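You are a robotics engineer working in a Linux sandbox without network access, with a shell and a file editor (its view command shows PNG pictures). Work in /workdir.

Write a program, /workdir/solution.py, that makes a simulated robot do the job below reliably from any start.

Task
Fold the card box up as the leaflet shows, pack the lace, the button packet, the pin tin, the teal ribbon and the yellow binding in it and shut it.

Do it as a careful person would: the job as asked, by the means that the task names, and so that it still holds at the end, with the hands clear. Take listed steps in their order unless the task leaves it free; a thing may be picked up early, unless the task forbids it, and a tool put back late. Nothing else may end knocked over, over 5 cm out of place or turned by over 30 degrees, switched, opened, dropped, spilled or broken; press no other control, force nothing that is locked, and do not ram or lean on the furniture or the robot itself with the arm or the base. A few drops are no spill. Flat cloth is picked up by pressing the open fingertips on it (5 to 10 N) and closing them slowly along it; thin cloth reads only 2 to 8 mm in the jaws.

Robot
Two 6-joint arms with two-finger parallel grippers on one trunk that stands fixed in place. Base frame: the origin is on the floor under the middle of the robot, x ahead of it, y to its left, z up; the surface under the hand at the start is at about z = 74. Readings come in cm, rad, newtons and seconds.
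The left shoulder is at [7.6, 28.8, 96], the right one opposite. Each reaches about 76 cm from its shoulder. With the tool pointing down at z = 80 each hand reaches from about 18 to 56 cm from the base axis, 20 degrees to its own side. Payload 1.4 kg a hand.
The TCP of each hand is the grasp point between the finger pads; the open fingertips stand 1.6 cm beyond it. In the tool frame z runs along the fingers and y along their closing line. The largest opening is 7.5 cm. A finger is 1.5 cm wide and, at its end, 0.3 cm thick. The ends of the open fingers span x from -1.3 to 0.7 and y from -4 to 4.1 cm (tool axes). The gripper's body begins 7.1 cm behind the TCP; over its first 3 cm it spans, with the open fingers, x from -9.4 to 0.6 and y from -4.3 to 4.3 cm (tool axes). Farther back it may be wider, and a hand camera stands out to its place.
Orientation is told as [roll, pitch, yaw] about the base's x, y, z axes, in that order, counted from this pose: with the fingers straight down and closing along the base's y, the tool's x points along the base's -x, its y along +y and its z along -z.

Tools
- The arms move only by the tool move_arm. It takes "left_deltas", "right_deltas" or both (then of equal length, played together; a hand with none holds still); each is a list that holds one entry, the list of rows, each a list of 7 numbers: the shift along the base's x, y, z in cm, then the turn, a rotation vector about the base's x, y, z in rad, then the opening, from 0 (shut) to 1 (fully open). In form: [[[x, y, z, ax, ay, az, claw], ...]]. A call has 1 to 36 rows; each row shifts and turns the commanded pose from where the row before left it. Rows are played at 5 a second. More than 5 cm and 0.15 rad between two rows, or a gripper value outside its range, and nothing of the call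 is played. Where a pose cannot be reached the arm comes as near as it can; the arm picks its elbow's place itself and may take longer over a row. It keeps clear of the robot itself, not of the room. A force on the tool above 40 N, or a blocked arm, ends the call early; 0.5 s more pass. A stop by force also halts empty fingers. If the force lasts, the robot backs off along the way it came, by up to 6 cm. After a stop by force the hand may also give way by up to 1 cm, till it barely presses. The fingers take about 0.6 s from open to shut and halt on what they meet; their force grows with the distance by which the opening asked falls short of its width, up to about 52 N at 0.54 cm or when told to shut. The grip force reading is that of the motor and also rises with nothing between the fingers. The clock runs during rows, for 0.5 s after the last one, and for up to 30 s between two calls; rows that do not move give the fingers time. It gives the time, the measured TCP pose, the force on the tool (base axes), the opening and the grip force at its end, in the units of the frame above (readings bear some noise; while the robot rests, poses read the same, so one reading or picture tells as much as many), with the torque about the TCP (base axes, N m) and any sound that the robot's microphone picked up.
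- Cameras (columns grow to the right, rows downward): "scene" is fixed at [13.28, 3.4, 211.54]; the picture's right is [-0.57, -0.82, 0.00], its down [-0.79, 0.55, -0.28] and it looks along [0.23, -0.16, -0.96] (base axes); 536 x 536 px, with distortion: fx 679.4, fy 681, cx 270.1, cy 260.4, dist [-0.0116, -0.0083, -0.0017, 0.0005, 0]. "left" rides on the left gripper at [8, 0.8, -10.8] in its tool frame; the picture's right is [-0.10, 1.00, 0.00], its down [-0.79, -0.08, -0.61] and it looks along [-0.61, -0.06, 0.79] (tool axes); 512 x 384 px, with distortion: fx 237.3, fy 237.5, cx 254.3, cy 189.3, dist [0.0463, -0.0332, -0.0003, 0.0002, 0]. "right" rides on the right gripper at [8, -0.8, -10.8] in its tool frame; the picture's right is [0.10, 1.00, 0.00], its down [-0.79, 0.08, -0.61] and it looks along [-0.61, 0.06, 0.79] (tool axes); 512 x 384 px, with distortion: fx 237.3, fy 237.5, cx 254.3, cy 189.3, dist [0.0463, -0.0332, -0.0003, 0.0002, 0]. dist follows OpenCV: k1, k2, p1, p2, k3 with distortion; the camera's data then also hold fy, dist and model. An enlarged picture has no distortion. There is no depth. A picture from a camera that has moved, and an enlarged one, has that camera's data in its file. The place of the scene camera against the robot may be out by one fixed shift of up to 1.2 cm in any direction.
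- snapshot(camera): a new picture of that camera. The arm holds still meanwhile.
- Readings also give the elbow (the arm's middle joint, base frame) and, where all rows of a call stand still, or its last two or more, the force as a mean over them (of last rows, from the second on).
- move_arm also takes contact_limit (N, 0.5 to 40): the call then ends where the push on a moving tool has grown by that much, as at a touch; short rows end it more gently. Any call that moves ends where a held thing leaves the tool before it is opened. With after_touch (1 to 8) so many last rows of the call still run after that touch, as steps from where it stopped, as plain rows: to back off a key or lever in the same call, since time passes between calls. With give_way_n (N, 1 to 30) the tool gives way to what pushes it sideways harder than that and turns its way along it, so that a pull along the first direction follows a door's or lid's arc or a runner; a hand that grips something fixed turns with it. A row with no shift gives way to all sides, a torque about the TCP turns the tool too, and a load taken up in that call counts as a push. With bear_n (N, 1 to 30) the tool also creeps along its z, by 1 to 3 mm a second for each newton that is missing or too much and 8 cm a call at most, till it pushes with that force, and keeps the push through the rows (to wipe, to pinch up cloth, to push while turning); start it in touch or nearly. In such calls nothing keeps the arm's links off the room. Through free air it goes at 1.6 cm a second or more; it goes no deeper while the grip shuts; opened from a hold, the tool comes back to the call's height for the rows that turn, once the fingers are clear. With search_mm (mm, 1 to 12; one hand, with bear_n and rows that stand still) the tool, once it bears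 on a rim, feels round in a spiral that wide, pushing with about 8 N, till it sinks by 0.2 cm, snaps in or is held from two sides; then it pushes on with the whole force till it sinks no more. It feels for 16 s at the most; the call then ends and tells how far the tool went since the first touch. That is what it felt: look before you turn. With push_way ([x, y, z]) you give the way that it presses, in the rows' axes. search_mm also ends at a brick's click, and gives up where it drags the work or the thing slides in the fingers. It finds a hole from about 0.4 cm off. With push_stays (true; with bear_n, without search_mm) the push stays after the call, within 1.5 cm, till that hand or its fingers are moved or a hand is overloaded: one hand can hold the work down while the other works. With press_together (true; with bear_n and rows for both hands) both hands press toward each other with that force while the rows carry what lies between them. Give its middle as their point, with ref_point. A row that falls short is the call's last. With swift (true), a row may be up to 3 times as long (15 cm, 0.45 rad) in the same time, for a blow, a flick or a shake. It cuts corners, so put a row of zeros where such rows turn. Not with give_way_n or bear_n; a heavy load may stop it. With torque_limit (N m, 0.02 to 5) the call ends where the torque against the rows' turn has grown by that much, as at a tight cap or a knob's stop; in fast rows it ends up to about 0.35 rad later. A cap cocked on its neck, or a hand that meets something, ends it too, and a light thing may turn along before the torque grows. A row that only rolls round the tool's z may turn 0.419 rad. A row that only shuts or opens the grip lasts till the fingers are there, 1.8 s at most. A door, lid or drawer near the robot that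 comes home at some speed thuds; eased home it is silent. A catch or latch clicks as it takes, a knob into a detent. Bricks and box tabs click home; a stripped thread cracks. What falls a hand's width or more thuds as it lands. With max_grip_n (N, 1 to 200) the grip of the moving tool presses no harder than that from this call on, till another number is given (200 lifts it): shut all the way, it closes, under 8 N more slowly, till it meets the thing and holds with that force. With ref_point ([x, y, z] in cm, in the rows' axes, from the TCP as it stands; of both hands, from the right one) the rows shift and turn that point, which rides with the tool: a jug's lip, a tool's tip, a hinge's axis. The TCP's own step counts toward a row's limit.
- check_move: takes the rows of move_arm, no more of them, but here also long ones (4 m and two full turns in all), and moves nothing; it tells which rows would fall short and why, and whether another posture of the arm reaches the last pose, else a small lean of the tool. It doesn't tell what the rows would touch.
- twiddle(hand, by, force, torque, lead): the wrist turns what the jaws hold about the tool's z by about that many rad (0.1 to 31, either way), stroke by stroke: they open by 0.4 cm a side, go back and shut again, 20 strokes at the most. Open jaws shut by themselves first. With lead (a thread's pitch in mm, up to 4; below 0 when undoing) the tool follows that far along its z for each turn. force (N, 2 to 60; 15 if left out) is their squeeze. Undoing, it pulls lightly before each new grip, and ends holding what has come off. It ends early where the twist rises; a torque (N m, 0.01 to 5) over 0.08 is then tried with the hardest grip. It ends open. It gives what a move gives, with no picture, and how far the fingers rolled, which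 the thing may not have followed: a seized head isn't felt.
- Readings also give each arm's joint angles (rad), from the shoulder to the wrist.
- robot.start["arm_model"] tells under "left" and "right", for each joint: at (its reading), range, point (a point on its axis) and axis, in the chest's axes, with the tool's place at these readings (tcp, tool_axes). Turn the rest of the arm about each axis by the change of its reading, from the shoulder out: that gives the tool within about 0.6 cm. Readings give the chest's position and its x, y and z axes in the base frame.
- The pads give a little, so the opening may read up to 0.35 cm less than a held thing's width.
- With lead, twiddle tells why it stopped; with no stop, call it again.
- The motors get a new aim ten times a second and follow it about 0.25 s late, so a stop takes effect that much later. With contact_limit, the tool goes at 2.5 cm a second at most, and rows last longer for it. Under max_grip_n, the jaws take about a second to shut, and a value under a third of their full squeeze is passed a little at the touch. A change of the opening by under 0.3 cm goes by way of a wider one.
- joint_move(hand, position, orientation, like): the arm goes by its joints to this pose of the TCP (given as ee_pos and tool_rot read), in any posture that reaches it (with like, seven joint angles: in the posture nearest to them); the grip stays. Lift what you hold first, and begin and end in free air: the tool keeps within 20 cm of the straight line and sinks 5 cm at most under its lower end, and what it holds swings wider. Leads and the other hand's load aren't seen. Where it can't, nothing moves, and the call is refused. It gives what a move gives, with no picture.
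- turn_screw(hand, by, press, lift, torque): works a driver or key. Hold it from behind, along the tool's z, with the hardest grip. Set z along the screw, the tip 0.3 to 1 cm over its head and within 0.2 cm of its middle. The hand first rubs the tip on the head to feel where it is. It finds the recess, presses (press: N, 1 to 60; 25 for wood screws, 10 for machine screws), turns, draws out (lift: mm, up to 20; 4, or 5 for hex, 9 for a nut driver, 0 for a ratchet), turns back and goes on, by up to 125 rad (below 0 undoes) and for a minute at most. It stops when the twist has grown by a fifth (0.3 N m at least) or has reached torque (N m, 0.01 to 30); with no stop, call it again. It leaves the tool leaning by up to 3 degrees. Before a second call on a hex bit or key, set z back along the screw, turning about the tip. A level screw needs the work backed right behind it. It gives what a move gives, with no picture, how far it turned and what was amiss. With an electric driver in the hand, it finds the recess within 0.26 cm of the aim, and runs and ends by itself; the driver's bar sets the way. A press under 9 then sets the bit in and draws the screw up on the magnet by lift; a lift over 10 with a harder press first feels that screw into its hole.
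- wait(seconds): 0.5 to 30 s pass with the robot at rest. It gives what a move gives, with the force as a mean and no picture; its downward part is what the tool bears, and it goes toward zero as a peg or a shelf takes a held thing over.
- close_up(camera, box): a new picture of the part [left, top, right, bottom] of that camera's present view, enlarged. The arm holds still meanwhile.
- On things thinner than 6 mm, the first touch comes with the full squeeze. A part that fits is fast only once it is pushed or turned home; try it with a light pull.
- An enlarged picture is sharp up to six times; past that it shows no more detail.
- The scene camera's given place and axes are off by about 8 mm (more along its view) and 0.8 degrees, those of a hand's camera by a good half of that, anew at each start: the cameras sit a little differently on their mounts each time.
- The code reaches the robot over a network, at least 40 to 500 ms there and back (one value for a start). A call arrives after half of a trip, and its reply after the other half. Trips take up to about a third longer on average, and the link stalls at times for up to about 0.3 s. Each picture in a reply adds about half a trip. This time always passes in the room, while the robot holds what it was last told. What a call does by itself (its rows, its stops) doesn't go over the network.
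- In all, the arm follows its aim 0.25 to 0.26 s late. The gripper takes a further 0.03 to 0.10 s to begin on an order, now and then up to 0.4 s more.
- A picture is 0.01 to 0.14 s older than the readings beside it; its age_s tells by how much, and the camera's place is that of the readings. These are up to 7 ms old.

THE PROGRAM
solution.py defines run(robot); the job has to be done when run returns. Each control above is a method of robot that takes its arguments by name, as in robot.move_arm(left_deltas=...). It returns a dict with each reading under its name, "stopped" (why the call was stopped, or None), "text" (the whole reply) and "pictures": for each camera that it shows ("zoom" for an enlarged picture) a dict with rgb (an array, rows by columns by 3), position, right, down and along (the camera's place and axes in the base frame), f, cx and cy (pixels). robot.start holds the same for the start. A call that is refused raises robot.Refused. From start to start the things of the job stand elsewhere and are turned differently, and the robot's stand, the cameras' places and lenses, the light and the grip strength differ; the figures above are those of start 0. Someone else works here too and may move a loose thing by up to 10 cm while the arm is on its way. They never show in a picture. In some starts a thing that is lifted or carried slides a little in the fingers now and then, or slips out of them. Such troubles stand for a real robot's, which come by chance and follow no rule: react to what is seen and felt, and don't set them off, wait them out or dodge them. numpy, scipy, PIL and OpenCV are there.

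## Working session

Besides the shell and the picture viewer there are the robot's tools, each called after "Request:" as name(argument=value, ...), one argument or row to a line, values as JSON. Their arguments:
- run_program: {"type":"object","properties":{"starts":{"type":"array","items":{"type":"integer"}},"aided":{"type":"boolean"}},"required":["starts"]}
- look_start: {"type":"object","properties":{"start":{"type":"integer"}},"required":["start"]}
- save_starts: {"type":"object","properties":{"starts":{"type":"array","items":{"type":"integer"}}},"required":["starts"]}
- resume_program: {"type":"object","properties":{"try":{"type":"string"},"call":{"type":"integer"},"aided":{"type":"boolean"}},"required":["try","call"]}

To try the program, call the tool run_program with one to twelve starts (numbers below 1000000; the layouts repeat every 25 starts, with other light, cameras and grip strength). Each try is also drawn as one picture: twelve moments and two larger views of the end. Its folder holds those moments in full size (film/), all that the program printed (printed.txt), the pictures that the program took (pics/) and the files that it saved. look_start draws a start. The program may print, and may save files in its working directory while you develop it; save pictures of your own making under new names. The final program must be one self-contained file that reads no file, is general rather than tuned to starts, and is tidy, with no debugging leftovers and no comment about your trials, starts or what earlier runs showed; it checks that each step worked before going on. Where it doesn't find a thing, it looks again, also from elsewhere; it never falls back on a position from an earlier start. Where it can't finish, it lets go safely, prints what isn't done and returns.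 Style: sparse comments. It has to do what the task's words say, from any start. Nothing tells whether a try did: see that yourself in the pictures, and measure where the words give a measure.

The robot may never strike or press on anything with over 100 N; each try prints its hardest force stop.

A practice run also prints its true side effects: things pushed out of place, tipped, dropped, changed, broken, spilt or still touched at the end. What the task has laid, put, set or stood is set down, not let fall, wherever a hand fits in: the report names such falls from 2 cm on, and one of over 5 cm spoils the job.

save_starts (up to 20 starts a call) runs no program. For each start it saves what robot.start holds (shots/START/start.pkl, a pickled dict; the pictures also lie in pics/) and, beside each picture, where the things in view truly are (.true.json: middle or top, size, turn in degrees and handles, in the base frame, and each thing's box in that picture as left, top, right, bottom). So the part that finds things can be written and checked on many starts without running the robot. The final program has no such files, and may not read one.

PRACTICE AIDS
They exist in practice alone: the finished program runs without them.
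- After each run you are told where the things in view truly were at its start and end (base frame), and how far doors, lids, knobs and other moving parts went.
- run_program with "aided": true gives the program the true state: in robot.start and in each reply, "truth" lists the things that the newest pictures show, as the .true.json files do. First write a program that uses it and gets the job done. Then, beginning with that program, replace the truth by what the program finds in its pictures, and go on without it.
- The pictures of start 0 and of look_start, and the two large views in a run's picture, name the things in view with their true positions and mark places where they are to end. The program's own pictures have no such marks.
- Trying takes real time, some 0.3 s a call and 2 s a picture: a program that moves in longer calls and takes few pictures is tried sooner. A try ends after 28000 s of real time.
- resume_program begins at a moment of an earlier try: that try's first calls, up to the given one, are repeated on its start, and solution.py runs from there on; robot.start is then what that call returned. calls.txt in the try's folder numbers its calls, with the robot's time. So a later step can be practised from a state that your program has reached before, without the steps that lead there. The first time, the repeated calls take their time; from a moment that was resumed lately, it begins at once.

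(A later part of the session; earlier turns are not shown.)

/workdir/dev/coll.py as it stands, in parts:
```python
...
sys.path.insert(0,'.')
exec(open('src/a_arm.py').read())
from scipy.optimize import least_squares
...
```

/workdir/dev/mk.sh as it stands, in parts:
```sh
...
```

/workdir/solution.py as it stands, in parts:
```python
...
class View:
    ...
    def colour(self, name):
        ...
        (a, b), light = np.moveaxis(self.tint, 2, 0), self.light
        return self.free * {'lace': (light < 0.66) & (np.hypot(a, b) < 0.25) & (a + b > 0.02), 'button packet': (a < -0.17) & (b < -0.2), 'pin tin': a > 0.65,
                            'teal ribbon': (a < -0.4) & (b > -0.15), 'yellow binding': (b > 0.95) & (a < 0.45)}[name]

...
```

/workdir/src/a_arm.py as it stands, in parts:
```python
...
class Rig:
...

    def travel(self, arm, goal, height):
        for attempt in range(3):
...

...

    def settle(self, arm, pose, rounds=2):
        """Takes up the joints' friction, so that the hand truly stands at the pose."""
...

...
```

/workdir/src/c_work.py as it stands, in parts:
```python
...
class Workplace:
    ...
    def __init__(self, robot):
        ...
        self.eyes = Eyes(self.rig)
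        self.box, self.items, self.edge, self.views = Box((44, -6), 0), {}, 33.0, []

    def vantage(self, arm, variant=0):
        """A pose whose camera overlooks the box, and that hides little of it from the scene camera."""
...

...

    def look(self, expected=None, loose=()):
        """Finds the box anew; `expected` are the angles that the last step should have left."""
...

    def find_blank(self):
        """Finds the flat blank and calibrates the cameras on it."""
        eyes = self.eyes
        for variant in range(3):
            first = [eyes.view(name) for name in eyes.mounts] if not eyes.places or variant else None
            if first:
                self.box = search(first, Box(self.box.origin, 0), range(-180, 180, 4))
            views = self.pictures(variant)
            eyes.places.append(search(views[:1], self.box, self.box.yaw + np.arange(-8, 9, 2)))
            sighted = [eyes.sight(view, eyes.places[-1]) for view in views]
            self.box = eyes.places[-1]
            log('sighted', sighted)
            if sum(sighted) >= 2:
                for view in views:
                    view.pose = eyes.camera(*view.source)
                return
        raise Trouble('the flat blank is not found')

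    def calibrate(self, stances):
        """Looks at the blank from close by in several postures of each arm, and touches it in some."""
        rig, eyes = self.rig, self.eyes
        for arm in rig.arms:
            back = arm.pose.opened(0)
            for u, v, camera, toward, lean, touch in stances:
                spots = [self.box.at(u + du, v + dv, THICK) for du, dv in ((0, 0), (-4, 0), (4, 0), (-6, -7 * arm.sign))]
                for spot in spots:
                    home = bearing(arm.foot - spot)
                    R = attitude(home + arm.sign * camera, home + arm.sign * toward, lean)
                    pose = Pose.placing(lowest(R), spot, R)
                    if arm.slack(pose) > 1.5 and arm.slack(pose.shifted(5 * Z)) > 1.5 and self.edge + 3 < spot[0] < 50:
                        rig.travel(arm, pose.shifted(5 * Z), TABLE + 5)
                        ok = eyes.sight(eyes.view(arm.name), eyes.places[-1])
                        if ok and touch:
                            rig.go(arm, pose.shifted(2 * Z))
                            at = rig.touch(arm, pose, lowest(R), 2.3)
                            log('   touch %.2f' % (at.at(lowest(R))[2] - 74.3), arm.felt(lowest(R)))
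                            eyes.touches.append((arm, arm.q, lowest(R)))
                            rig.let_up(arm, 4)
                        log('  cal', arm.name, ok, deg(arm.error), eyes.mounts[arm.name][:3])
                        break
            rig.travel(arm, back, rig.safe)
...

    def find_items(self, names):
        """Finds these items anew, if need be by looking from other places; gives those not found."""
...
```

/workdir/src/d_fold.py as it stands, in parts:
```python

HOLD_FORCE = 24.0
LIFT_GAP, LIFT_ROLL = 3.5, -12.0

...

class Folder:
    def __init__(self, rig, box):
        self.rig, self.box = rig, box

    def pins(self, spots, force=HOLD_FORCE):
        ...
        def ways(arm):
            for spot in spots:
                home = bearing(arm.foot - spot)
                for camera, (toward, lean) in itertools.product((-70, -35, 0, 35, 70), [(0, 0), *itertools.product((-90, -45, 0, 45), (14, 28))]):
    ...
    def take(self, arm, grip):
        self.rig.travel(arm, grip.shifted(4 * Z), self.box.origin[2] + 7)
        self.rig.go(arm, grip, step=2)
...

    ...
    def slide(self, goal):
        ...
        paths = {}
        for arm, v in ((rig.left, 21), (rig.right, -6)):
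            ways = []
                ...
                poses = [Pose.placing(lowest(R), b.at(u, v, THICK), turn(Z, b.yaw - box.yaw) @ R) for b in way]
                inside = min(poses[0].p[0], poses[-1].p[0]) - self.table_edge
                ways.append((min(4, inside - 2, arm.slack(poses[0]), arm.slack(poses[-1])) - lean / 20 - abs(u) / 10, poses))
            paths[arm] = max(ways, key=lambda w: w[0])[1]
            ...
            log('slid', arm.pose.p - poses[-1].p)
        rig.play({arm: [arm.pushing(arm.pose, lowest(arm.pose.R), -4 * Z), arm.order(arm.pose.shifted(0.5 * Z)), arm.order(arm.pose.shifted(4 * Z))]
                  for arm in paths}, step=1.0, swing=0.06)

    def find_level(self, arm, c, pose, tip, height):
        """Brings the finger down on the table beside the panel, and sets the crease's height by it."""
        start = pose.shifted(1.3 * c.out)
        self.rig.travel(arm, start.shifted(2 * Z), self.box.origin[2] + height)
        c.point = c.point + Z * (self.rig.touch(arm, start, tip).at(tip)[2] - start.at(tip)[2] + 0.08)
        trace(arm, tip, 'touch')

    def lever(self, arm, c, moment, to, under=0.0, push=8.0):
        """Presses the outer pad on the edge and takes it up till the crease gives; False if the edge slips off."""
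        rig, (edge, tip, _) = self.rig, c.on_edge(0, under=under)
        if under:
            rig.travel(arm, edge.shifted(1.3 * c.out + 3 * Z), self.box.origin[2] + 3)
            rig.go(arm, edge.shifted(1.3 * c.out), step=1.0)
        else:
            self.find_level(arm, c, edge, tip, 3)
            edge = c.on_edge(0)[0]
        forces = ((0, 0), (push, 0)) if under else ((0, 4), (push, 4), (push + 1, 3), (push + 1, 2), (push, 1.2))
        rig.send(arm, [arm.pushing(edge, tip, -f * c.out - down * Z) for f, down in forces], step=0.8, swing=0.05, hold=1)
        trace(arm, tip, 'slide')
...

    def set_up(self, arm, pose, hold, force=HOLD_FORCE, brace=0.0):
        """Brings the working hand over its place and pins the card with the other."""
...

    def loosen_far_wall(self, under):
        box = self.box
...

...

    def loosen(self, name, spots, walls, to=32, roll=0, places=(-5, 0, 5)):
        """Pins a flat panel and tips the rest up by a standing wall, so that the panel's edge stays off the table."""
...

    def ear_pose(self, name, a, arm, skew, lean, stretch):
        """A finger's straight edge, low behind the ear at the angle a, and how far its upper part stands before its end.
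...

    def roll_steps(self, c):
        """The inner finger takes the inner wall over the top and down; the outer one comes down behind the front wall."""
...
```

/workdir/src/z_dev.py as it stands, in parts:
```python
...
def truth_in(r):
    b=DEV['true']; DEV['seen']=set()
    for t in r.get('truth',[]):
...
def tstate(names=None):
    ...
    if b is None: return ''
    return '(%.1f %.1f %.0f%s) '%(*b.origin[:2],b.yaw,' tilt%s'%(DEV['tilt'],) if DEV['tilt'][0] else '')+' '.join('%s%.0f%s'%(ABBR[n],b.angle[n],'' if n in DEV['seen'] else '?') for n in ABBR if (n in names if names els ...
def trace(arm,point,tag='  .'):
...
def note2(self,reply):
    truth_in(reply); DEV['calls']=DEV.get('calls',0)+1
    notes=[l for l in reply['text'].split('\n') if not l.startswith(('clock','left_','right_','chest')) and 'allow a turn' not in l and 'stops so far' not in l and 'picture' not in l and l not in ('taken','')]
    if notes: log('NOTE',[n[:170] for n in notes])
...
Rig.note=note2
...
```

View /tmp/a.png

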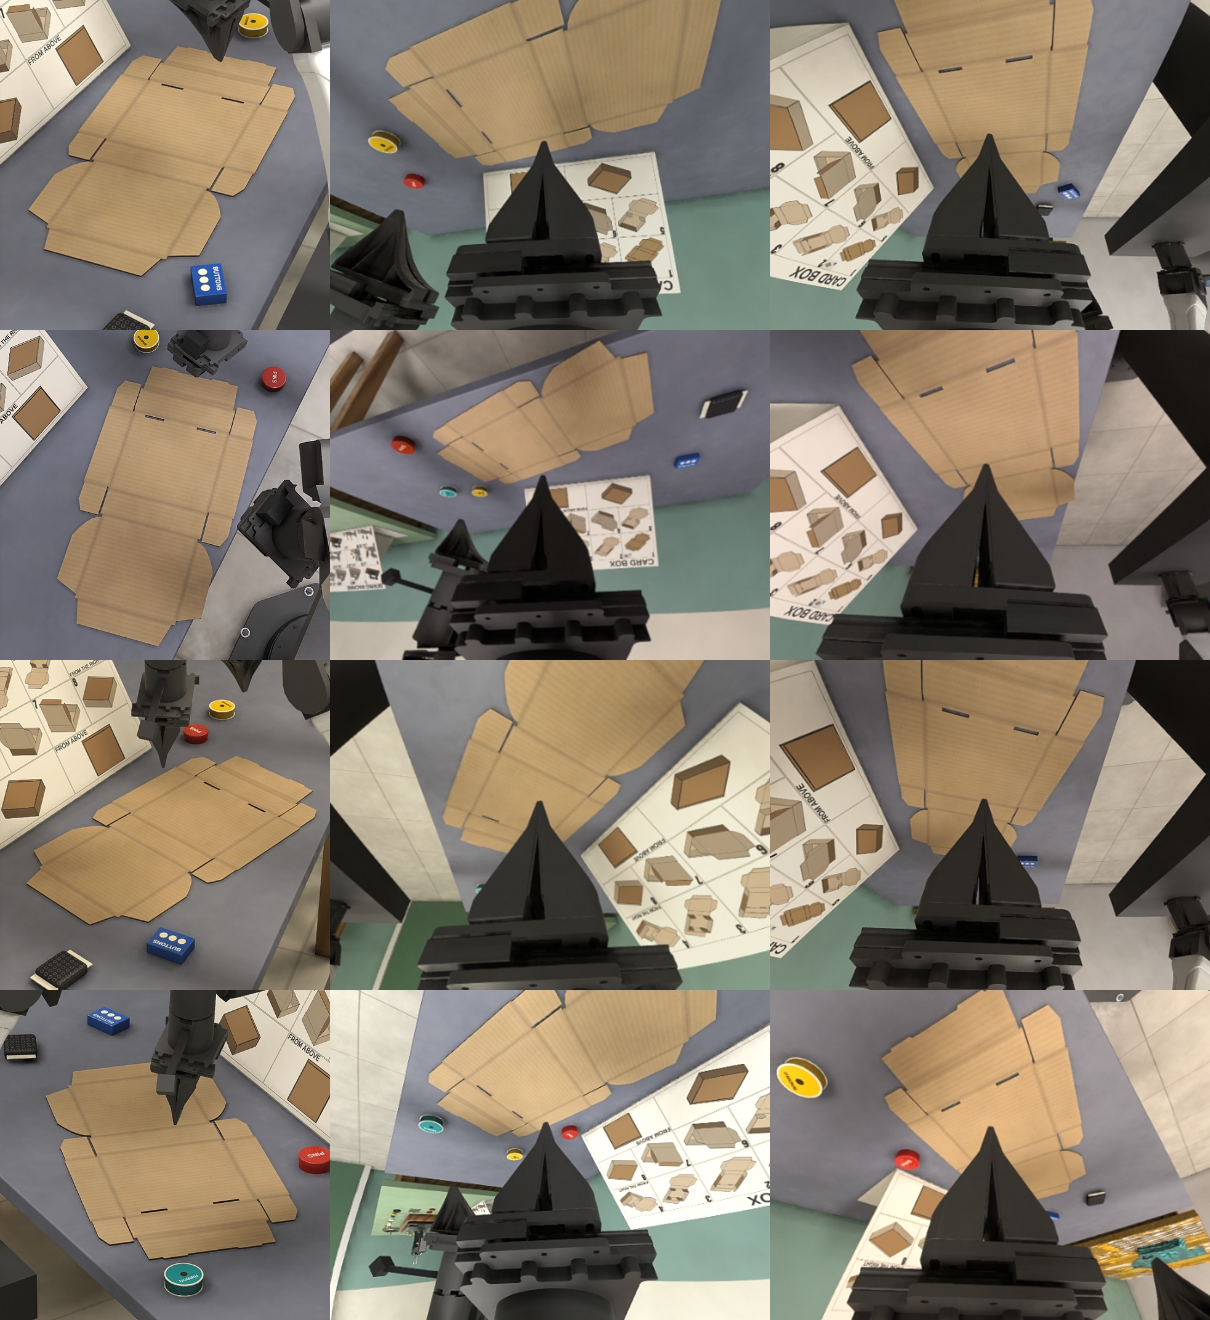

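```bash
cd /workdir; python3 - <<'E'
s=open('src/a_arm.py').read()
a=s.index("    def travel("); b=s.index("    def settle(")
s=s[:a]+'''    def travel(self, arm, goal, height, room=5.0):
        """Brings the hand to the goal; the other arm makes way unless it holds something."""
        other = self.other(arm)
        if not other.holding and gap(arm.bulk(goal), other.bulk(other.pose)) < room:
            self.park(other)
        for attempt in range(3):
            way = self.route(arm, goal, height, 2.5 + attempt) or self.route(arm, goal, height, 1.2)
            if (way is None or attempt) and not other.holding:
                self.park(other)
                way = self.route(arm, goal, height, 2.5)
            if way and self.go(arm, *way, step=4.5, swing=0.14, snap=True):
                return
        raise Trouble('the %s hand cannot get where it is needed' % arm.name)

    def park(self, arm):
        goal = Pose(vec(27, -34 * arm.sign, max(94, self.safe + 2)), attitude(180 + 10 * arm.sign), arm.sent.w)
        if way := self.route(arm, goal, self.safe, 2.5) or self.route(arm, goal, self.safe, 1.0):
            self.go(arm, *way, step=4.5, swing=0.14)

'''+s[b:]
open('src/a_arm.py','w').write(s)

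s=open('src/c_work.py').read()
a=s.index("    def vantage("); b=s.index("    def look(")
s=s[:a]+'''    def vantage(self, arm, taken, variant):
        """A pose whose camera overlooks the box, and that hides little of it from the scene camera."""
        box, options = self.box, []
        corners, eye = box.corners()[::2], vec(*self.eyes.overview['position'])
        rays = (eye - corners) / norm(eye - corners, axis=1)[:, None]
        target = box.at(0, 10, 4) if arm is self.rig.left and box.angle['lid'] < 60 else box.at(0, 0, 2)
        for side, steep, distance in itertools.product(-arm.sign * np.arange(60, 166, 15), (36, 44, 52, 60), (40, 46, 53)):
            R = attitude(side, side, 62 - steep)
            pose = Pose.placing(vec(8, 0, -10.8), target + distance * (cos(steep) * heading(side) + sin(steep) * Z), R)
            slack = arm.slack(pose)
            if slack > 2 and box.clearance(hand_points(pose)) > 5:
                centres, radii = bulk = arm.bulk(pose)
                blocked = (norm(np.cross(centres[:, None] - corners, rays), axis=2) < radii[:, None] + 1).any(0).mean()
                crowding = max(0, pose.p[0] - 41) / 4 + max(0, arm.sign * (pose.p[1] - target[1]) + 14) / 10
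                options.append((min(slack, 5) / 5 + min(gap(bulk, taken) if taken else 8, 8) - 8 * blocked - crowding - distance / 20 - abs(steep - 52) / 25, pose))
        return sorted(options, key=lambda o: -o[0])[min(6 * variant, len(options) - 1)][1]

    def pictures(self, variant=0):
        """Takes the hands out of the way, and gives the views of all three cameras."""
        rig, box = self.rig, self.box
        rig.safe = max(TABLE + 8, box.corners()[:, 2].max() + 2.5)
        poses = {rig.right: self.vantage(rig.right, None, variant)}
        poses[rig.left] = self.vantage(rig.left, rig.right.bulk(poses[rig.right]), variant)
        for arm in sorted(poses, key=lambda arm: -gap(arm.bulk(poses[arm]), rig.other(arm).bulk(rig.other(arm).pose))):
            rig.travel(arm, poses[arm], rig.safe, 3)
        around = np.vstack([box.corners(), box.changed({'lid': -box.angle['lid'], 'front': -box.angle['front']}).corners()])
        self.views = [self.eyes.zoom(around), self.eyes.view('left'), self.eyes.view('right')]
        return self.views

'''+s[b:]
a=s.index("    def find_blank("); b=s.index("    def find_items(")
s=s[:a]+'''    def find_blank(self):
        """Finds the flat blank and calibrates the cameras on it."""
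        eyes = self.eyes
        for variant in range(3):
            if variant or not eyes.places:
                self.box = search([eyes.view(name) for name in eyes.mounts], Box(self.box.origin, 0), range(-180, 180, 4))
            views = self.pictures(variant)
            eyes.places.append(search(views[:1], self.box, self.box.yaw + np.arange(-12, 13, 2)))
            sighted = [eyes.sight(view, eyes.places[-1]) for view in views]
            log('sighted', sighted)
            if sum(sighted) >= 2:
                return self.review()
        raise Trouble('the flat blank is not found')

    def review(self):
        self.eyes.adjust()
        self.box = self.eyes.places[-1]
        for view in self.views:
            view.pose = self.eyes.camera(*view.source)
        self.edge = find_table_edge(self.views)

    def calibrate(self, arm, stances):
        """Looks at the blank from close by in several postures, and touches it in some."""
        rig, eyes = self.rig, self.eyes
        for x, y, camera, toward, lean, touch in stances:
            spot = vec(x, y, TABLE + THICK)
            home = bearing(arm.foot - spot)
            R = attitude(home + arm.sign * camera, home + arm.sign * toward, lean)
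            pose = Pose.placing(lowest(R), spot, R)
            over = pose.shifted((5 if touch else 8) * Z)
            if min(arm.slack(pose), arm.slack(over)) > 1.5:
                rig.travel(arm, over, TABLE + 5)
                ok = eyes.sight(eyes.view(arm.name), eyes.places[-1])
                if ok and touch and eyes.places[-1].clearance(spot + heading(np.arange(0, 360, 90)[:, None]), above=0) < 0.2:
                    at = rig.touch(arm, pose, lowest(R), 2.3)
                    log('   touch %.2f' % (at.at(lowest(R))[2] - 74.3), arm.felt(lowest(R)))
                    eyes.touches.append((arm, arm.q, lowest(R)))
                log('  cal', arm.name, ok, deg(arm.error), eyes.mounts[arm.name][:3])
        self.review()

'''+s[b:]
open('src/c_work.py','w').write(s)

s=open('src/d_fold.py').read()
s=s.replace('''class Folder:
    def __init__(self, rig, box):
        self.rig, self.box = rig, box
''','''class Hands:
    """Ways of holding and moving the box, as it was last seen."""

    def __init__(self, place):
        self.place, self.rig, self.box = place, place.rig, place.box
''')
s=s.replace("self.table_edge","self.place.edge").replace("self.box.origin[2]","TABLE").replace("box.origin[2]","TABLE")
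s=s.replace('''            for spot in spots:
                home''','''            for spot in [p for p in spots if p[0] > self.place.edge + 2]:
                home''')
s=s.replace("        spots = [p for p in spots if p[0] > self.place.edge + 2]\n","")
s=s.replace("self.rig.travel(arm, pose.shifted(2 * Z), TABLE + 8)\n        pose = self.rig.touch","self.rig.travel(arm, pose.shifted(2 * Z), max(TABLE + 8, self.rig.safe * (arm is self.rig.left)), 0)\n        pose = self.rig.touch")
s=s.replace("        self.rig.travel(arm, pose.shifted(6 * Z), TABLE + 8)\n","        self.rig.travel(arm, pose.shifted(6 * Z), self.rig.safe)\n")
s=s.replace("for arm, v in ((rig.left, 21), (rig.right, -6)):","for arm, v in ((rig.left, 21), (rig.right, -6 if box.angle['far wall'] < 30 else -2)):")
s=s.replace("ways.append((min(4, inside - 2, arm.slack(poses[0]), arm.slack(poses[-1])) -","ways.append((min(4, inside - 2, arm.slack(poses[0]), arm.slack(poses[-1]), 4 * box.clearance(hand_points(poses[0])) - 2) -")
s=s.replace('''            rig.travel(arm, poses[0].shifted(2 * Z), TABLE + 6)
''','''            rig.travel(arm, poses[0].shifted(2 * Z), rig.safe)
            arm.holding = True
''')
s=s.replace('''arm.order(arm.pose.shifted(4 * Z))]
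                  for arm in paths}, step=1.0, swing=0.06)
''','''arm.order(arm.pose.shifted(4 * Z))]
                  for arm in paths}, step=1.0, swing=0.06)
        rig.left.holding = rig.right.holding = False

    def drag(self, goal):
        """Takes the box by a side wall and draws it to where the goal lies."""
        box, arm, options = self.box, self.rig.right, []
        way = [Box(box.origin + t * (goal.origin - box.origin), box.yaw + t * (goal.yaw - box.yaw)) for t in np.linspace(0, 1, 6)]
        for wall in ('near wall', 'far wall'):
            for merit, (grip, _, _) in self.grips(wall, (-2, 0, 2))(arm):
                poses = [Pose(b.at(*box.local(grip.p)), b.R @ box.R.T @ grip.R) for b in way]
                room = min([1.0] + [item.distance(hand_points(grip)) for item in self.place.items.values()])
                options.append((merit + min(3, *map(arm.slack, poses)) + 3 * room, grip, poses))
        if not options:
            raise Trouble('the box is out of reach')
        _, grip, poses = max(options, key=lambda o: o[0])
        self.take(arm, grip)
        self.rig.go(arm, *poses, step=1.5, swing=0.08)
        self.rig.settle(arm, poses[-1], 1)
        self.release(arm)
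''')
# set_up moves in front of the tray's methods
a=s.index("    def set_up("); b=s.index("    def loosen_far_wall"); setup=s[a:b]; s=s[:a]+s[b:]
a=s.index("    def loosen(self"); b=s.index("    def ear_pose"); loosen=s[a:b]; s=s[:a]+s[b:]
s=s.replace("    def find_level(",setup+loosen+"\nclass Tray(Hands):\n    \"\"\"Folds up the side walls, their ears and the double front wall.\"\"\"\n\n    def find_level(")
a=s.index("    def roll_steps")
s=s[:a]+'''    def wall(self, name):
        box = self.box
        under = 1.0 * (min(box.at(-13.95, v)[0] for v in (-5, 5)) < self.place.edge - 0.5)
        if box.angle[name] < 15:
            if name == 'far wall' and not self.loosen_far_wall(under):
                return
            if name == 'near wall' and not under:
                self.loosen(name, [(-10.7, v) for v in (-4, 0, 4)], ('far wall',))
        self.fold_side(name, under * (name == 'near wall'))

    def raise_front(self, name):
        rig, box = self.rig, self.box
        if box.angle[name] < 15:
            self.loosen(name, [(u, -10) for u in (-2, 0, 2)], SIDES, 36)
        arm, plan, hold = self.plan_fold(name, 10, 38, (-1.5, 1.5), [box.at(u, v, THICK) for u in (-2, 0, 2) for v in (3, 5, 7)],
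                                         lambda c: [c.arc(a) for a in (0, 30, 60, 95)])
        c = Crease(box, name, *plan)
        self.set_up(arm, c.arc(0)[0], hold, brace=2 * c.out)
        if self.bend(arm, c, 5, 95):
            for wall in SIDES:
                self.stand_wall(arm, wall, -4.5)

    def lock_front(self, name):
        """Rolls the inner wall over the ears, squeezes both walls together, and leans the gripper's body on their top till the tabs click."""
        rig, box, arm = self.rig, self.box, self.rig.right
        c = Crease(box, name, 5.0, 1, 0, 10)

        def inner(x, z, w, roll, inward=0, down=0):
            return c.pose(-1, x, z, roll, w), c.tip(-1, w), -inward * c.out - down * Z
        over = [inner(-8.6, 5.2, 4, -25), inner(-5.5, 6.3, 4, -25), inner(-2.5, 7.6, 4, -18), inner(-0.3, 8, 5, -10)]
        roll = [inner(*step) for step in ((1.6, 8, 6, -8, 6, 1.5), (3, 7.4, 6, -8, 5, 4), (4, 6.2, 6, -8, 3, 6), (4, 4.8, 6, -8, 1, 7), (3.7, 3.3, 6, -4, 0, 7),
                                          (3.2, 2, 5.2, -2, 0, 6), (2.9, 1, 4.5, 0, -2, 4), (2.8, 0.5, 4.2, 0, -4, 2))]
        _, _, hold = self.pair([(0, arm, over[:1] + roll[::2], None)], self.pins([box.at(u, v, THICK) for u in (-2, 0, 2) for v in (3, 5, 7)]))
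        rolled = box.angle['top'] + box.angle['inner'] > 150 and box.angle[name] > 80
        self.set_up(arm, (roll[4] if rolled else over[0])[0].shifted(3 * Z), hold)
        for wall in SIDES:
            if box.angle[wall] < 81:
                self.stand_wall(arm, wall, -4.5)
        if rolled:
            rig.travel(arm, c.pose(0, 0.35, 1.0, 0, 4), TABLE + 9)
        else:
            rig.travel(arm, over[0][0], TABLE + 9)
            rig.go(arm, *[step[0] for step in over[1:]])
            if not rig.follow(arm, roll):
                return
        clicks, tip, body = rig.clicks, 1.6 * Z, vec(-9.4, 0, -6.9)
        rig.go(arm, c.pose(0, 0.35, 1.0, 0, 0), hold=4, max_grip_n=200)
        trace(arm, tip, 'squeeze')
        if arm.width < 1.4:
            rig.send(arm, [arm.sent], hold=3, max_grip_n=9)
            held = arm.pose
            leaned = [Pose.placing(tip, vec(*held.at(tip)[:2], TABLE + 1.2), turn(box.R @ Y, lean) @ held.R) for lean in (12, 20, 24)]
            rig.go(arm, *leaned, step=1, swing=0.06)
            for force in (6, 12, 18):
                rig.bear(arm, leaned[-1], body, -force * Z)
                trace(arm, body, 'push %d' % force)
                if rig.clicks >= clicks + 2:
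                    break
            rig.go(arm, leaned[-1], step=1.5)
        self.place.tabs += rig.clicks - clicks
        rig.send(arm, [arm.sent.opened(2.6)], hold=2, snap=True)
        rig.let_up(arm, 7)
'''
s=s.replace("HOLD_FORCE = 24.0\n","SIDES = ('near wall', 'far wall')\nHOLD_FORCE = 24.0\n")
open('src/d_fold.py','w').write(s)
s=open('src/c_work.py').read()
s=s.replace("self.box, self.items, self.edge, self.views = Box((44, -6), 0), {}, 33.0, []","self.box, self.items, self.edge, self.views, self.tabs = Box((44, -6), 0), {}, 33.0, [], 0")
open('src/c_work.py','w').write(s)
E
cat >> src/e_lid.py <<'E'


class Lid(Hands):
    """Raises the back wall with the lid, folds the lid's wings and flap, and shuts the box."""

    def tray_pins(self):
        return self.pins([self.box.at(u, v, THICK) for u in (-3, 0, 3) for v in (-4.5, -2.5, 0)])

    def raise_back(self, name):
        rig, box = self.rig, self.box
        if box.angle[name] < 14:
            self.loosen(name, [(u, 10.9) for u in (-1.5, 0, 1.5)], SIDES, 52, 0, (-5.5, -4.5, -3.5))

        def behind(c, a):
            r, w = np.interp(a, [0, 15, 40, 70, 97, 120], [22.8, 22.3, 20.5, 19.5, 19, 17.5]), np.interp(a, [40, 90], [OPEN, 4])
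            return c.pose(1, -r * cos(a), max(0.5, r * sin(a)), np.interp(a, [40, 95, 120], [-50, -35, -30]), w), c.tip(1, w), c.force(a, 0, 25 * (a > 10))
        creases = [Crease(box, name, along, camera, 0, 24.05) for along in (-3, 0, 3) for camera in (-1, 1)]
        arm, c, hold = self.pair([(0, rig.left, [behind(c, a) for a in (0, 40, 70, 97, 115)], c) for c in creases], self.tray_pins())
        start = behind(c, 0)[0]
        self.set_up(arm, start.shifted(3.5 * c.out), hold)
        rig.go(arm, start.shifted(3.5 * c.out), start)
        rig.send(arm, [arm.pushing(*behind(c, a)) for a in (10, 20, 30, 40, 55, 70, 85, 97, 107, 115)], step=1.5, swing=0.08)
        trace(arm, c.tip(1, arm.width), 'raised')
        last = behind(c, 42)[0]
        rig.go(arm, *[behind(c, a)[0] for a in (100, 80, 65, 50)], last, last.shifted(-6 * last.R[:, 2]), step=2.5, swing=0.1)

    def twist(self, start, way, back, away):
        """Holds the tray with the right hand; the left one grips at the start, turns along the way, and lets go at the end of the way back."""
        rig = self.rig
        arm, _, hold = self.pair([(0, rig.left, [(pose, Z, 0 * Z) for pose in (start, *way[1::2])], None)], self.tray_pins())
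        self.pin(rig.right, hold)
        rig.travel(arm, start.shifted(away[0]), rig.safe + 1)
        rig.go(arm, start)
        rig.settle(arm, start, 1)
        rig.send(arm, [arm.sent.opened(0)], hold=2, max_grip_n=200)
        trace(arm, 1.6 * Z, 'grip')
        if arm.width > 0.08:
            rig.go(arm, *way, step=1.0, swing=0.11)
            trace(arm, 1.6 * Z, 'twisted')
            rig.go(arm, *back, step=1.2, swing=0.12)
        end = arm.sent
        rig.send(arm, [end.opened(3.5)], snap=True, hold=2)
        rig.send(arm, [end.opened(3.5).shifted(away[1])])

    def fold_wing(self, name):
        box, arm = self.box, self.rig.left
        flap, rise, far = Flap(box, name), 50 - box.angle['back'] - box.angle['lid'], name == 'far wing'
        rest = box.angle[name]

        def ease(a, tilt):
            return min(4, *(arm.slack(flap.wing(a, tilt, 5, lift=lift)) for lift in (0, 4))) - abs(a - rest) / 10 - abs(tilt - 10) / 30
        first, tilt = max(itertools.product(np.clip(rest + vec(0, 10, 20, 30, 40), 10, 90), (0, 10, 20, 30)), key=lambda k: ease(*k))

        def grip(a, w=0):
            raised = Flap(box, name, -np.interp(a, [first, 100, 150], [0, rise, rise - 8]))
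            return raised.wing(a, np.interp(a, [max(40, first), 150], [tilt, 42 if far else 32]), w)
        way = [grip(a) for a in (45, 75, 105, 130, 145, 155, 163, 163 if far else 175) if a > first]
        self.twist(grip(first, 6), way, [grip(a) for a in (140, 110, 85)], (4 * flap.up, 6 * Flap(box, name, -rise).up))

    def fold_flap(self, name):
        box = self.box
        lean, first = box.angle['back'] + box.angle['lid'] - 35, max(0, box.angle[name])

        def grip(a, w=0, r=1.3):
            return Flap(box, name, np.interp(a, [first + 20, 100], [0, lean])).flap(a, -30, w, 1, 0, r)
        self.twist(grip(first, 6), [grip(a) for a in (25, 50, 75, 100, 110) if a > first], [grip(85), grip(60)],
                   (grip(first, 0, 6).p - grip(first).p, grip(60, 0, 7).p - grip(60).p))

    def shut(self, name):
        """The left hand pushes the lid over while the right one stops the box; then the right one tucks the flap in."""
        rig, box, left, right = self.rig, self.box, self.rig.left, self.rig.right
        wide, start = 7.2, box.angle['back'] + box.angle['lid']

        def push(c, a, s=None, off=0.15):
            s, b = s or np.interp(a, [60, 75, 90, 110, 135], [13.5, 10, 7.5, 6.6, 6.2]), min(a, 90)
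            pose = c.pose(-1, -4.8 * cos(b) - s * cos(a) - off * sin(a), 4.8 * sin(b) + s * sin(a) - off * cos(a),
                          np.interp(a, [90, 110, 135, 160], [-55, -50, -48, -38]), wide)
            return pose, c.tip(-1, wide), np.interp(a, [40, 90], [0, 24]) / s * (Z * cos(a) - c.out * sin(a))

        def corner(f, ajar, flap, r=2.9):
            d, top = ajar - flap, vec(16.3 - 12.3 * cos(ajar), 4.95 + 12.3 * sin(ajar))
            across = top - (16.3 - 15.29 * cos(ajar) - r * cos(d) + 0.15 * sin(d), 4.8 + 15.29 * sin(ajar) + r * sin(d) + 0.15 * cos(d))
            force = np.interp(flap, [55, 110], [0, 13]) / r * (f.out * sin(d) - Z * cos(d)) - 1.5 * Z
            return f.pose(-1, *top, -bearing(across), norm(across)), f.tip(1, norm(across)), force

        def easiest(arm, crease, poses):
            options = [Crease(box, crease, 0, camera, lean, 1) for camera in (-1, 1) for lean in (-20, -10, 0, 10, 20)]
            return max(options, key=lambda c: min(map(arm.slack, poses(c))) - abs(c.lean) / 10)
        c = easiest(left, 'back', lambda c: [push(c, a)[0] for a in (start, 60, 90, 135, 160)])
        f = easiest(right, 'front', lambda f: [f.pose(0, -0.3, 3.3, -45, 0), corner(f, 30, 45)[0], corner(f, 10, 112)[0]])
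        log('shut', c.camera, c.lean, f.camera, f.lean, [round(left.slack(push(c, a)[0]), 1) for a in (start, 60, 90, 135, 160)])
        stop, backstop = f.pose(0, -0.5, 3.3, -45, 0), c.pose(1, -0.2, 3.3, -50, wide)
        rig.travel(right, stop.shifted(f.out), TABLE + 8)
        rig.go(right, stop)
        rig.settle(right, stop, 1)
        right.holding = True
        first = push(c, start, 13.5, 2.5)[0]
        rig.travel(left, first.shifted(6 * c.out), rig.safe)
        rig.go(left, first)
        rig.send(left, [left.pushing(*push(c, a)) for a in (start + 5, 60, 75, 90, 105, 115, 125, 135, 145, 152) if a > start], step=1.5, swing=0.08)
        trace(left, c.tip(-1, wide), 'pushed')
        top = corner(f, 31, 48)[0]
        rig.go(right, f.pose(0, -4, 4, -45, 0), f.pose(0, -5, 14, -35, 0), top.shifted(3 * Z), top, step=2.5)
        rig.go(left, backstop)
        rig.follow(right, [corner(f, 31, 60), corner(f, 31, 85)])
        rig.bear(left, backstop, c.tip(1, wide), -2.5 * c.out)
        rig.follow(right, [corner(f, *step) for step in ((31, 105), (29, 118), (24, 118), (19, 116), (15, 114), (11, 110, 2.4))])
        here = right.pose.opened(right.sent.w)
        rig.play({left: [left.order(backstop.shifted(0.3 * c.out))] * 2, right: [right.order(here), right.order(here.shifted(-4 * here.R[:, 2]))]}, step=1.0)
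        trace(right, 1.6 * Z, 'off')
        self.press_lid(f)
        rig.go(left, left.pose.shifted(2 * c.out + 0.5 * Z).opened(wide))

    def press_lid(self, f):
        rig, arm = self.rig, self.rig.right
        flush = f.pose(0, 3.3, 4.95, -5, 0)
        rig.go(arm, arm.pose.opened(0).shifted(3 * Z), flush.shifted(6 * Z), snap=True)
        rig.go(arm, flush, step=0.8)
        for _ in range(3):
            above = (arm.pose.p - flush.p)[2]
            trace(arm, f.tip(0, 0), 'flush')
            if above > 0.12:
                rig.send(arm, [arm.sent.shifted(-min(above, 0.6) * Z)], step=0.5)
        rig.let_up(arm, 4)
E
cat > src/f_pack.py <<'E'


SLOTS = {'teal ribbon': (-5.35, -2.5), 'pin tin': (0, -2.5), 'yellow binding': (5.35, -2.5), 'lace': (-3.4, 3.8), 'button packet': (4.2, 3.8)}


def packed(item, box):
    u, v, _ = box.local(item.points()).T
    return np.abs(u).max() < 8.6 and -7.0 < v.min() and v.max() < 8.3


class Packer(Hands):
    """Moves the items: out of the way, within reach, or into the box."""

    def pinch(self, p, side, lean, w=0.0):
        """The hand with its pads round this point of the table."""
        R = attitude(side, side, lean)
        return Pose(vec(*(p - finger_section(R, 0.7).mean(0))[:2], p[2] + 0.2 - (R @ lowest(R))[2]), R, w)

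    def room(self, pose, name):
        points = np.vstack([hand_points(pose), pose.at((8.1, 0, -11.9)) - 2 * Z])
        return min([self.box.clearance(points)] + [item.distance(points) for item in self.place.items.values() if item.name != name])

    def grasp(self, item, leans):
        """The best way to take the item: arm, camera side, lean, the width between the pads and the opening."""
        options = []
        for arm, lean in itertools.product(self.rig.arms, leans):
            home = bearing(arm.foot - item.p)
            turns = np.arange(-90, 91, 22.5) + home - item.yaw if item.round else (0, 180) if item.size[0] > 6.5 else (0, 90, 180, 270)
            for t, spare in itertools.product(turns, (2.4, 1.2)):
                width = item.size[t % 180 == 0]
                pose = self.pinch(item.p, item.yaw + t, lean, min(OPEN, width + spare))
                slack = min(arm.slack(pose), arm.slack(pose.shifted(5 * Z)))
                if slack > 1:
                    merit = min(slack, 3) + 4 * min(self.room(pose, item.name), 0.8) + spare - lean / 8 - width - abs(wrap(item.yaw + t - home)) / 90
                    options.append((merit - max(0, arm.sign * item.p[1]) / 5, arm, item.yaw + t, lean, width, pose.w))
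        return max(options, key=lambda o: o[0])[1:] if options else None

    def sight(self, arm, item, over):
        """Looks at the item from the pose over it; None if it isn't there."""
        self.rig.travel(arm, over, self.height(arm.pose.p, over.p, 5))
        found = find_item([self.place.eyes.view(arm.name)], item.name, norm(PLAN - item.p, axis=2) < 14)
        seen(self.place, found)
        if found:
            self.place.items[item.name] = found
        return found

    def height(self, a, b, margin):
        """How high the fingertips must go to pass over the box between these points."""
        corners, line = self.box.corners(), np.linspace(a, b, 15)
        near = norm(corners[:, None, :2] - line[:, :2], axis=2).min(1) < 10 + margin
        return max([TABLE + 2.3, *corners[near, 2]]) + margin / 2

    def pick(self, item, leans):
        """Takes the item and lifts it a little; gives the arm and the lean."""
        rig = self.rig
        for _ in range(3):
            if not (grasp := self.grasp(item, leans)):
                return None
            arm, side, lean, width, w = grasp
            before, item = item, self.sight(arm, item, self.pinch(item.p, side, lean, OPEN).shifted(6.5 * Z))
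            if item is None:
                return None
            swing = 0 if item.round else wrap(item.yaw - before.yaw, 180)
            pose = self.pinch(item.p + THICK * Z * (self.box.clearance(item.p, above=0) < 0.3), side + swing, lean, w)
            if norm(item.p - before.p) < 2 and abs(swing) < 20 and arm.slack(pose) > 0.3:
                rig.go(arm, pose.shifted(3 * Z), step=2.5, snap=True)
                rig.settle(arm, pose.shifted(3 * Z), 1)
                low = rig.touch(arm, pose.shifted(-0.2 * Z), lowest(pose.R), 1.4)
                trace(arm, lowest(pose.R), 'low')
                if low.p[2] < pose.p[2] + 0.8:
                    pose = pose.shifted((low.p[2] + 0.15 - pose.p[2]) * Z)
                    rig.go(arm, pose.opened(0), snap=True, hold=3, max_grip_n=18)
                    log('  picked', item.name, '%.2f of %.1f, level %.2f' % (arm.width, width, low.at(lowest(pose.R))[2] - TABLE))
                    if abs(arm.width - width + 0.1) < 0.55 and rig.go(arm, pose.shifted(1.5 * Z).opened(0), step=1.0):
                        return arm, lean
                    rig.go(arm, pose, snap=True, hold=2)
                rig.let_up(arm, 5)
                return None

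    def put(self, arm, pose, width):
        """Carries the held item to the pose and sets it down; False if it is lost on the way."""
        rig = self.rig
        height = self.height(arm.pose.p, pose.p, 2)
        if gap(arm.bulk(pose), rig.other(arm).bulk(rig.other(arm).pose)) < 8:
            rig.park(rig.other(arm))
        over = pose.shifted((1.2 if self.box.clearance(pose.p) > 9.5 else 2.2) * Z)
        way = rig.route(arm, over, height, 2.5)
        if way and rig.go(arm, *way, step=2.8, swing=0.1) and arm.width > width - 0.7:
            rig.settle(arm, over, 1)
            rig.go(arm, pose.shifted(1.0 * Z), step=1.0)
        else:
            log('  lost or stopped', way is None, arm.width)
            pose = None
        if arm.width > width - 0.7:
            here = arm.pose.opened(0)
            pose = pose or here.shifted((TABLE + 0.2 - here.at(lowest(here.R))[2]) * Z)
            rig.go(arm, rig.touch(arm, pose, lowest(pose.R), 1.4))
            trace(arm, lowest(pose.R), 'put')
        rig.send(arm, [arm.sent.opened(max(1.0, arm.width + 0.95))], snap=True, hold=2)
        rig.let_up(arm, 6)

    def free_spot(self, arm, item, lean):
        """The hand's pose at the nearest free place for the item that the work does not need."""
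        place, options = self.place, []
        views = [place.eyes.view('scene'), *place.views[1:]]
        bare = sum(cv2.blur(view.plan(view.table * view.free), (15, 15)) for view in views)
        bare = bare / np.maximum(0.5, sum(cv2.blur(view.plan(view.free), (15, 15)) for view in views))
        for p in PLAN[::4, ::4][(within((max(place.edge + 7, 28), -56), (56, 54)) & (bare > 0.8))[::4, ::4]]:
            there = Item(item.name, p, bearing(arm.foot - p))
            if all(norm(other.p - p) > 9.5 for other in place.items.values() if other.name != item.name) and not in_the_way(there, place, 1.5):
                pose = self.pinch(p, there.yaw, lean)
                ease = min(arm.slack(pose), arm.slack(self.pinch(p, there.yaw, 15)), 4)
                if ease > 1.5:
                    options.append((3 * ease - norm(p - item.p), pose))
        if not options:
            raise Trouble('no free place for the ' + item.name)
        return max(options, key=lambda o: o[0])[1]

    def draw_near(self, item):
        """Presses two fingertips on an item that lies too far off to be gripped, and draws it toward the arm."""
        rig, arm = self.rig, min(self.rig.arms, key=lambda arm: norm(arm.foot - item.p))
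        home = bearing(arm.foot - item.p)
        for lean in range(10, 51, 5):
            R = attitude(home, home, lean)
            if arm.slack(Pose.placing(lowest(R), item.p + 1.5 * Z, R)) > 1:
                break
        if item := self.sight(arm, item, Pose.placing(lowest(R), item.p + 7 * Z + 4 * heading(home), R, OPEN)):
            pose = Pose.placing(lowest(R), item.p + Item.HEIGHT * Z + 0.7 * heading(home), R, 2.0)
            others = [other.p for other in self.place.items.values() if other.name != item.name]
            pulls = [d * heading(home + a) for d in (5, 9, 13) for a in (-40, -20, 0, 20, 40)]

            def merit(pull):
                line = np.linspace(item.p, item.p + pull, 5)[1:]
                room = min([self.box.clearance(line, above=0) - 5] + [norm(line - p, axis=1).min() - 7.5 for p in others])
                return 5 * min(room, 0.5) - max(44, norm((item.p + pull - arm.foot)[:2])) - norm(pull) / 10
            pull = max(pulls, key=merit)
            rig.go(arm, pose.shifted(2.5 * Z), snap=True)
            pose = rig.touch(arm, pose, lowest(R))
            rig.send(arm, [arm.pushing(pose.shifted(t * pull), lowest(R), 1.5 * t * unit(pull) - 4 * Z) for t in np.linspace(0, 1, 6)], step=1.0, swing=0.06)
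            rig.let_up(arm, 5)
            self.place.items[item.name] = Item(item.name, item.p + pull, item.yaw)

    def set_aside(self, name):
        item, leans = self.place.items[name], (15, 25, 35, 45)
        if not (grasp := self.grasp(item, leans)):
            return self.draw_near(item)
        pose = self.free_spot(grasp[0], item, grasp[2])
        if held := self.pick(item, leans[leans.index(grasp[2]):][:1]):
            arm = held[0]
            self.put(arm, pose if arm is grasp[0] else self.pinch(self.place.items[name].p, bearing(arm.pose.R[:, 0]), held[1]), arm.width)

    def pack(self, name):
        item, box = self.place.items[name], self.box
        if not self.grasp(item, (15, 25)):
            return self.set_aside(name)
        if held := self.pick(item, (15, 25)):
            self.put(held[0], self.pinch(box.at(*SLOTS[name], THICK), box.yaw + 180, held[1]), held[0].width)


def home_of(place, lid):
    """Where the box is best worked on: its near wall either overhangs the table's edge or lies well on the table."""
    if lid:
        return Box((39, -9), 11)
    return Box((min(38, place.edge + 11.5) if place.edge > 24.5 else max(38.5, place.edge + 16.3), -8), 0)


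def in_the_way(item, place, margin=0.0):
    """Whether the item lies where the blank slides or the fingers work."""
    box, points, goal = place.box, item.points(), home_of(place, False)
    way = [Box(box.origin + t * (goal.origin - box.origin), box.yaw + t * (goal.yaw - box.yaw)) for t in (0.2, 0.4, 0.6, 0.8)]
    return (min(b.clearance(points, above=0) for b in (goal, home_of(place, True))) < 5 + margin or
            min(b.clearance(points, above=0) for b in way) < 0.7 + margin or box.clearance(points, above=0) < 3 * margin - 0.1)
E
cat > src/g_job.py <<'E'


EARS = ('far back ear', 'near back ear', 'near front ear', 'far front ear')
LID = ('back', 'lid')


def let_go(rig):
    """Opens whatever grips the card, and lifts hands that are still down."""
    for arm in sorted(rig.arms, key=lambda arm: arm.holding):
        if arm.sent.w < 0.1 < arm.width:
            rig.send(arm, [arm.order(arm.pose.opened(arm.width + 2))], snap=True, hold=2)
        if arm.holding or norm(arm.sent.p - arm.reading.p) > 1.5:
            rig.let_up(arm, 7)


def prepare(place):
    """Finds everything, clears the working area, slides the blank into it, and calibrates the arms there."""
    rig = place.rig
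    place.find_blank()
    place.find_items(SLOTS)
    if any(in_the_way(item, place) for item in place.items.values()):
        for arm in rig.arms:
            x, y = min(42, place.box.origin[0]), place.box.origin[1] + 6 - 10 * arm.sign
            place.calibrate(arm, [(x, y, camera, 0, 15, False) for camera in (65, -65)])
        place.pictures()
        place.find_items(SLOTS)
    mark('found', place)
    for _ in range(10):
        crowding = [name for name, item in place.items.items() if in_the_way(item, place)]
        if not crowding:
            break
        Packer(place).set_aside(crowding[0])
        place.look()
        place.find_items(SLOTS)
        mark('cleared ' + crowding[0], place)
    for _ in range(4):
        goal = home_of(place, False)
        if norm(place.box.origin - goal.origin) < 1.0 and abs(place.box.yaw) < 3:
            break
        Hands(place).slide(goal)
        place.box = goal
        place.find_blank()
        mark('slid', place)
    for arm in rig.arms:
        stances = (((2, -4), 0, 0, 0, True), ((-2, 4), 85, 0, 12, False), ((5, 0), -85, 0, 15, True),
                   ((0, 12 - 14 * arm.sign), -45, -80, 35, False), ((4, 9 - 12 * arm.sign), 30, 70, 25, True))
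        place.calibrate(arm, [(*place.box.at(*spot)[:2], *rest) for spot, *rest in stances])
    place.look()
    mark('calibrated', place)


def next_step(place):
    """The first step that is not yet done: its method, its subject, the angles it should leave, and other panels it may move."""
    box, a, tray, lid = place.box, place.box.angle, Tray(place), Lid(place)
    locked = place.tabs >= 2 and a['front'] > 75
    if not locked:
        for wall in ('far wall', 'near wall'):
            if a[wall] < 55:
                return tray.wall, wall, {wall: 84}, [ear for ear in EARS if ear[0] == wall[0]]
        for ear in EARS:
            if a[ear] < 68:
                return tray.fold_ear, ear, {ear: 84}, []
        if a['front'] < 28:
            return tray.raise_front, 'front', {'front': 45}, []
        return tray.lock_front, 'front', {'front': 90, 'top': 86, 'inner': 94}, []
    if a['back'] + a['lid'] > 165:
        return None
    if a['back'] < 22:
        return lid.raise_back, 'back', {'back': 39, 'lid': 8}, []
    for wing in ('near wing', 'far wing'):
        if a[wing] < 72:
            return lid.fold_wing, wing, {wing: 84}, LID
    if a['flap'] < 40:
        return lid.fold_flap, 'flap', {'flap': 55}, LID
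    place.find_items(SLOTS)
    for name in SLOTS:
        if name not in place.items:
            raise Trouble('the %s is not found' % name)
        if not packed(place.items[name], box):
            return Packer(place).pack, name, {}, []
    return lid.shut, 'lid', {'back': 89, 'lid': 91, 'flap': 85, 'near wing': 88, 'far wing': 88, 'near back ear': 90, 'far back ear': 90}, []


def work(place):
    tries = {}
    while step := next_step(place):
        method, subject, expected, loose = step
        box, goal = place.box, home_of(place, place.tabs >= 2)
        if (norm(box.origin - goal.origin) > 2.5 or abs(box.yaw - goal.yaw) > 5.5) and box.angle['lid'] < 40:
            method, subject, expected, loose = Hands(place).slide if box.angle['back'] < 14 else Hands(place).drag, goal, {}, []
        key = method.__name__, subject if isinstance(subject, str) else len(tries.keys() - {k for k in tries if k[0] == method.__name__})
        tries[key] = tries.get(key, 0) + 1
        if tries[key] > DEV.get('tries', 3):
            raise Trouble('%s %s does not succeed' % key)
        DEV['watch'] = [*expected, *loose]
        try:
            method(subject)
            if subject is goal:
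                place.box = Box(goal.origin, goal.yaw, box.angle)
        except Trouble as trouble:
            log('TROUBLE', trouble)
            expected, loose = {}, [*expected, *loose]
        let_go(place.rig)
        place.look(expected, loose)
        mark('%s %s' % key, place)


def run(robot):
    place = start_place(robot)
    try:
        if not DEV.get('base'):
            prepare(place)
        work(place)
        log('DONE')
    except Trouble as trouble:
        log('GIVEN UP', trouble)
        let_go(place.rig)
        print('Not done:', trouble)
E
python3 - <<'E'
s=open('/workdir/src/z_dev.py').read()
a=s.index("import pickle,glob"); b=s.index("EDGE={")
s=s[:a]+'''import pickle,glob,time,os,copy
def describe(b,names=None): return '(%.1f %.1f %.0f) '%(*b.origin[:2],b.yaw)+' '.join('%s%.0f'%(ABBR[n],b.angle[n]) for n in ABBR if abs(b.angle[n])>2.5)
def mark(tag,place):
    n=DEV.get('calls',0)+DEV.get('base',0); rig=place.rig; b=DEV['true']; e=place.eyes
    log('== %s | call %d t%.0f cpu%.0f'%(tag,n,rig.reply['clock'],time.process_time()),tstate() if b else describe(place.box))
    st={'arms':[(vars(a.sent),a.error) for a in rig.arms],'true':b and vars(b),'reply':{k:v for k,v in rig.reply.items() if k!='pictures'},'things':DEV.get('things'),
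        'box':vars(place.box),'items':{k:(i.p,i.yaw) for k,i in place.items.items()},'edge':place.edge,'tabs':place.tabs,'mounts':e.mounts,'colour':e.colour,
        'overview':e.overview if not os.path.exists('overview.pkl') else None,'model':rig.robot.start['arm_model']}
    if st['overview'] is not None: pickle.dump(st['overview'],open('overview.pkl','wb')); st['overview']=None
    pickle.dump(st,open('state%d.pkl'%n,'wb'))
def start_place(robot):
    run=DEV.get('run')
    if run:
        d=glob.glob('/workdir/runs/%s'%run)[0]; S=pickle.load(open('%s/state%d.pkl'%(d,DEV['base']),'rb'))
        for k,v in S['reply'].items(): robot.start.setdefault(k,v)
        robot.start['arm_model']=S['model']; robot.start['pictures']={'scene':pickle.load(open(d+'/overview.pkl','rb'))}
    place=Workplace(robot); rig=DEV['rig']=place.rig; DEV['place']=place; truth_in(robot.start)
    if run:
        for a,(s,e) in zip(rig.arms,S['arms']): a.sent=Pose(**s); a.error=e
        if S['true']: DEV['true']=Box([0,0,74],0); vars(DEV['true']).update(S['true']); DEV['tilt']=(0,0)
        DEV['things']=S['things']; vars(place.box).update(S['box']); place.items={k:Item(k,*v) for k,v in S['items'].items()}
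        place.edge,place.tabs,place.eyes.mounts,place.eyes.colour=S['edge'],S['tabs'],S['mounts'],S['colour']
        place.look(); mark('resumed',place)
    return place
def looked(place,views,box,loose):
    b=DEV['true']; m=misfit(views,box); k=DEV['looks']=DEV.get('looks',0)+1
    if not DEV.get('dry'):
        pickle.dump({'views':[dict(source=v.source,pose=vars(v.pose),free=np.packbits(v.free>0),sum=v.checksum,colour=place.eyes.colour[v.source[0]]) for v in views],
                     'guess':vars(place.box),'loose':loose,'box':vars(box),'true':b and copy.deepcopy(vars(b)),'fresh':set(DEV['fresh']),'things':copy.deepcopy(DEV.get('things'))},open('look%d.pkl'%k,'wb'))
    if b is None: log('   look%d mis %.2f'%(k,m),describe(box)); return box
    off={n:box.angle[n]-b.angle[n] for n in ABBR if n in DEV['fresh'] and abs(box.angle[n]-b.angle[n])>4.5}
    log('   look%d mis %.2f off %s %.1f'%(k,m,(box.origin-b.origin)[:2],box.yaw-b.yaw),' '.join('%s%+.0f'%(ABBR[n],d) for n,d in off.items()))
    if DEV.get('truth'):
        for n in off:
            if abs(off[n])>8: box.angle[n]=b.angle[n]
    return box
def seen(place,item):
    b=DEV['true']; t=item and DEV.get('things',{}).get(item.name)
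    if t and b: log('   seen',item.name,place.box.local(item.p)[:2]-b.local(vec(*t['centre']))[:2],'' if item.round else '%.0f'%wrap(item.yaw-t['yaw'],180))
    elif not item: log('   not seen')
_develop=Eyes.develop
def develop2(self,name,picture):
    v=_develop(self,name,picture); v.checksum=int(picture['rgb'][::7,::7].sum()); return v
Eyes.develop=develop2
'''+s[b:]
s=s.replace("b=DEV['true']; DEV['seen']=set()","b=DEV['true']; DEV['seen']=set(); DEV.setdefault('fresh',set())")
s=s.replace("    truth_in(reply); DEV['calls']","    if 'pictures' not in reply or not reply['pictures']: DEV['fresh']=set()\n    truth_in(reply); DEV['fresh']|=DEV['seen']; DEV['calls']")
s=s.replace("n in DEV['seen'] else '?'","n in DEV['seen']|DEV['fresh'] else '?'").replace("'picture' not in l and","'picture' not in l and 'times; it has' not in l and")
s=s[:s.index("EDGE={")]
open('/workdir/src/z_dev.py','w').write(s)
E
echo "DEV.update(truth=True,tries=2)" > dev/cfg.py; dev/mk.sh dev/cfg.py; python3 -m pyflakes solution.py 2>/dev/null | head
```

```text
(no output)
```

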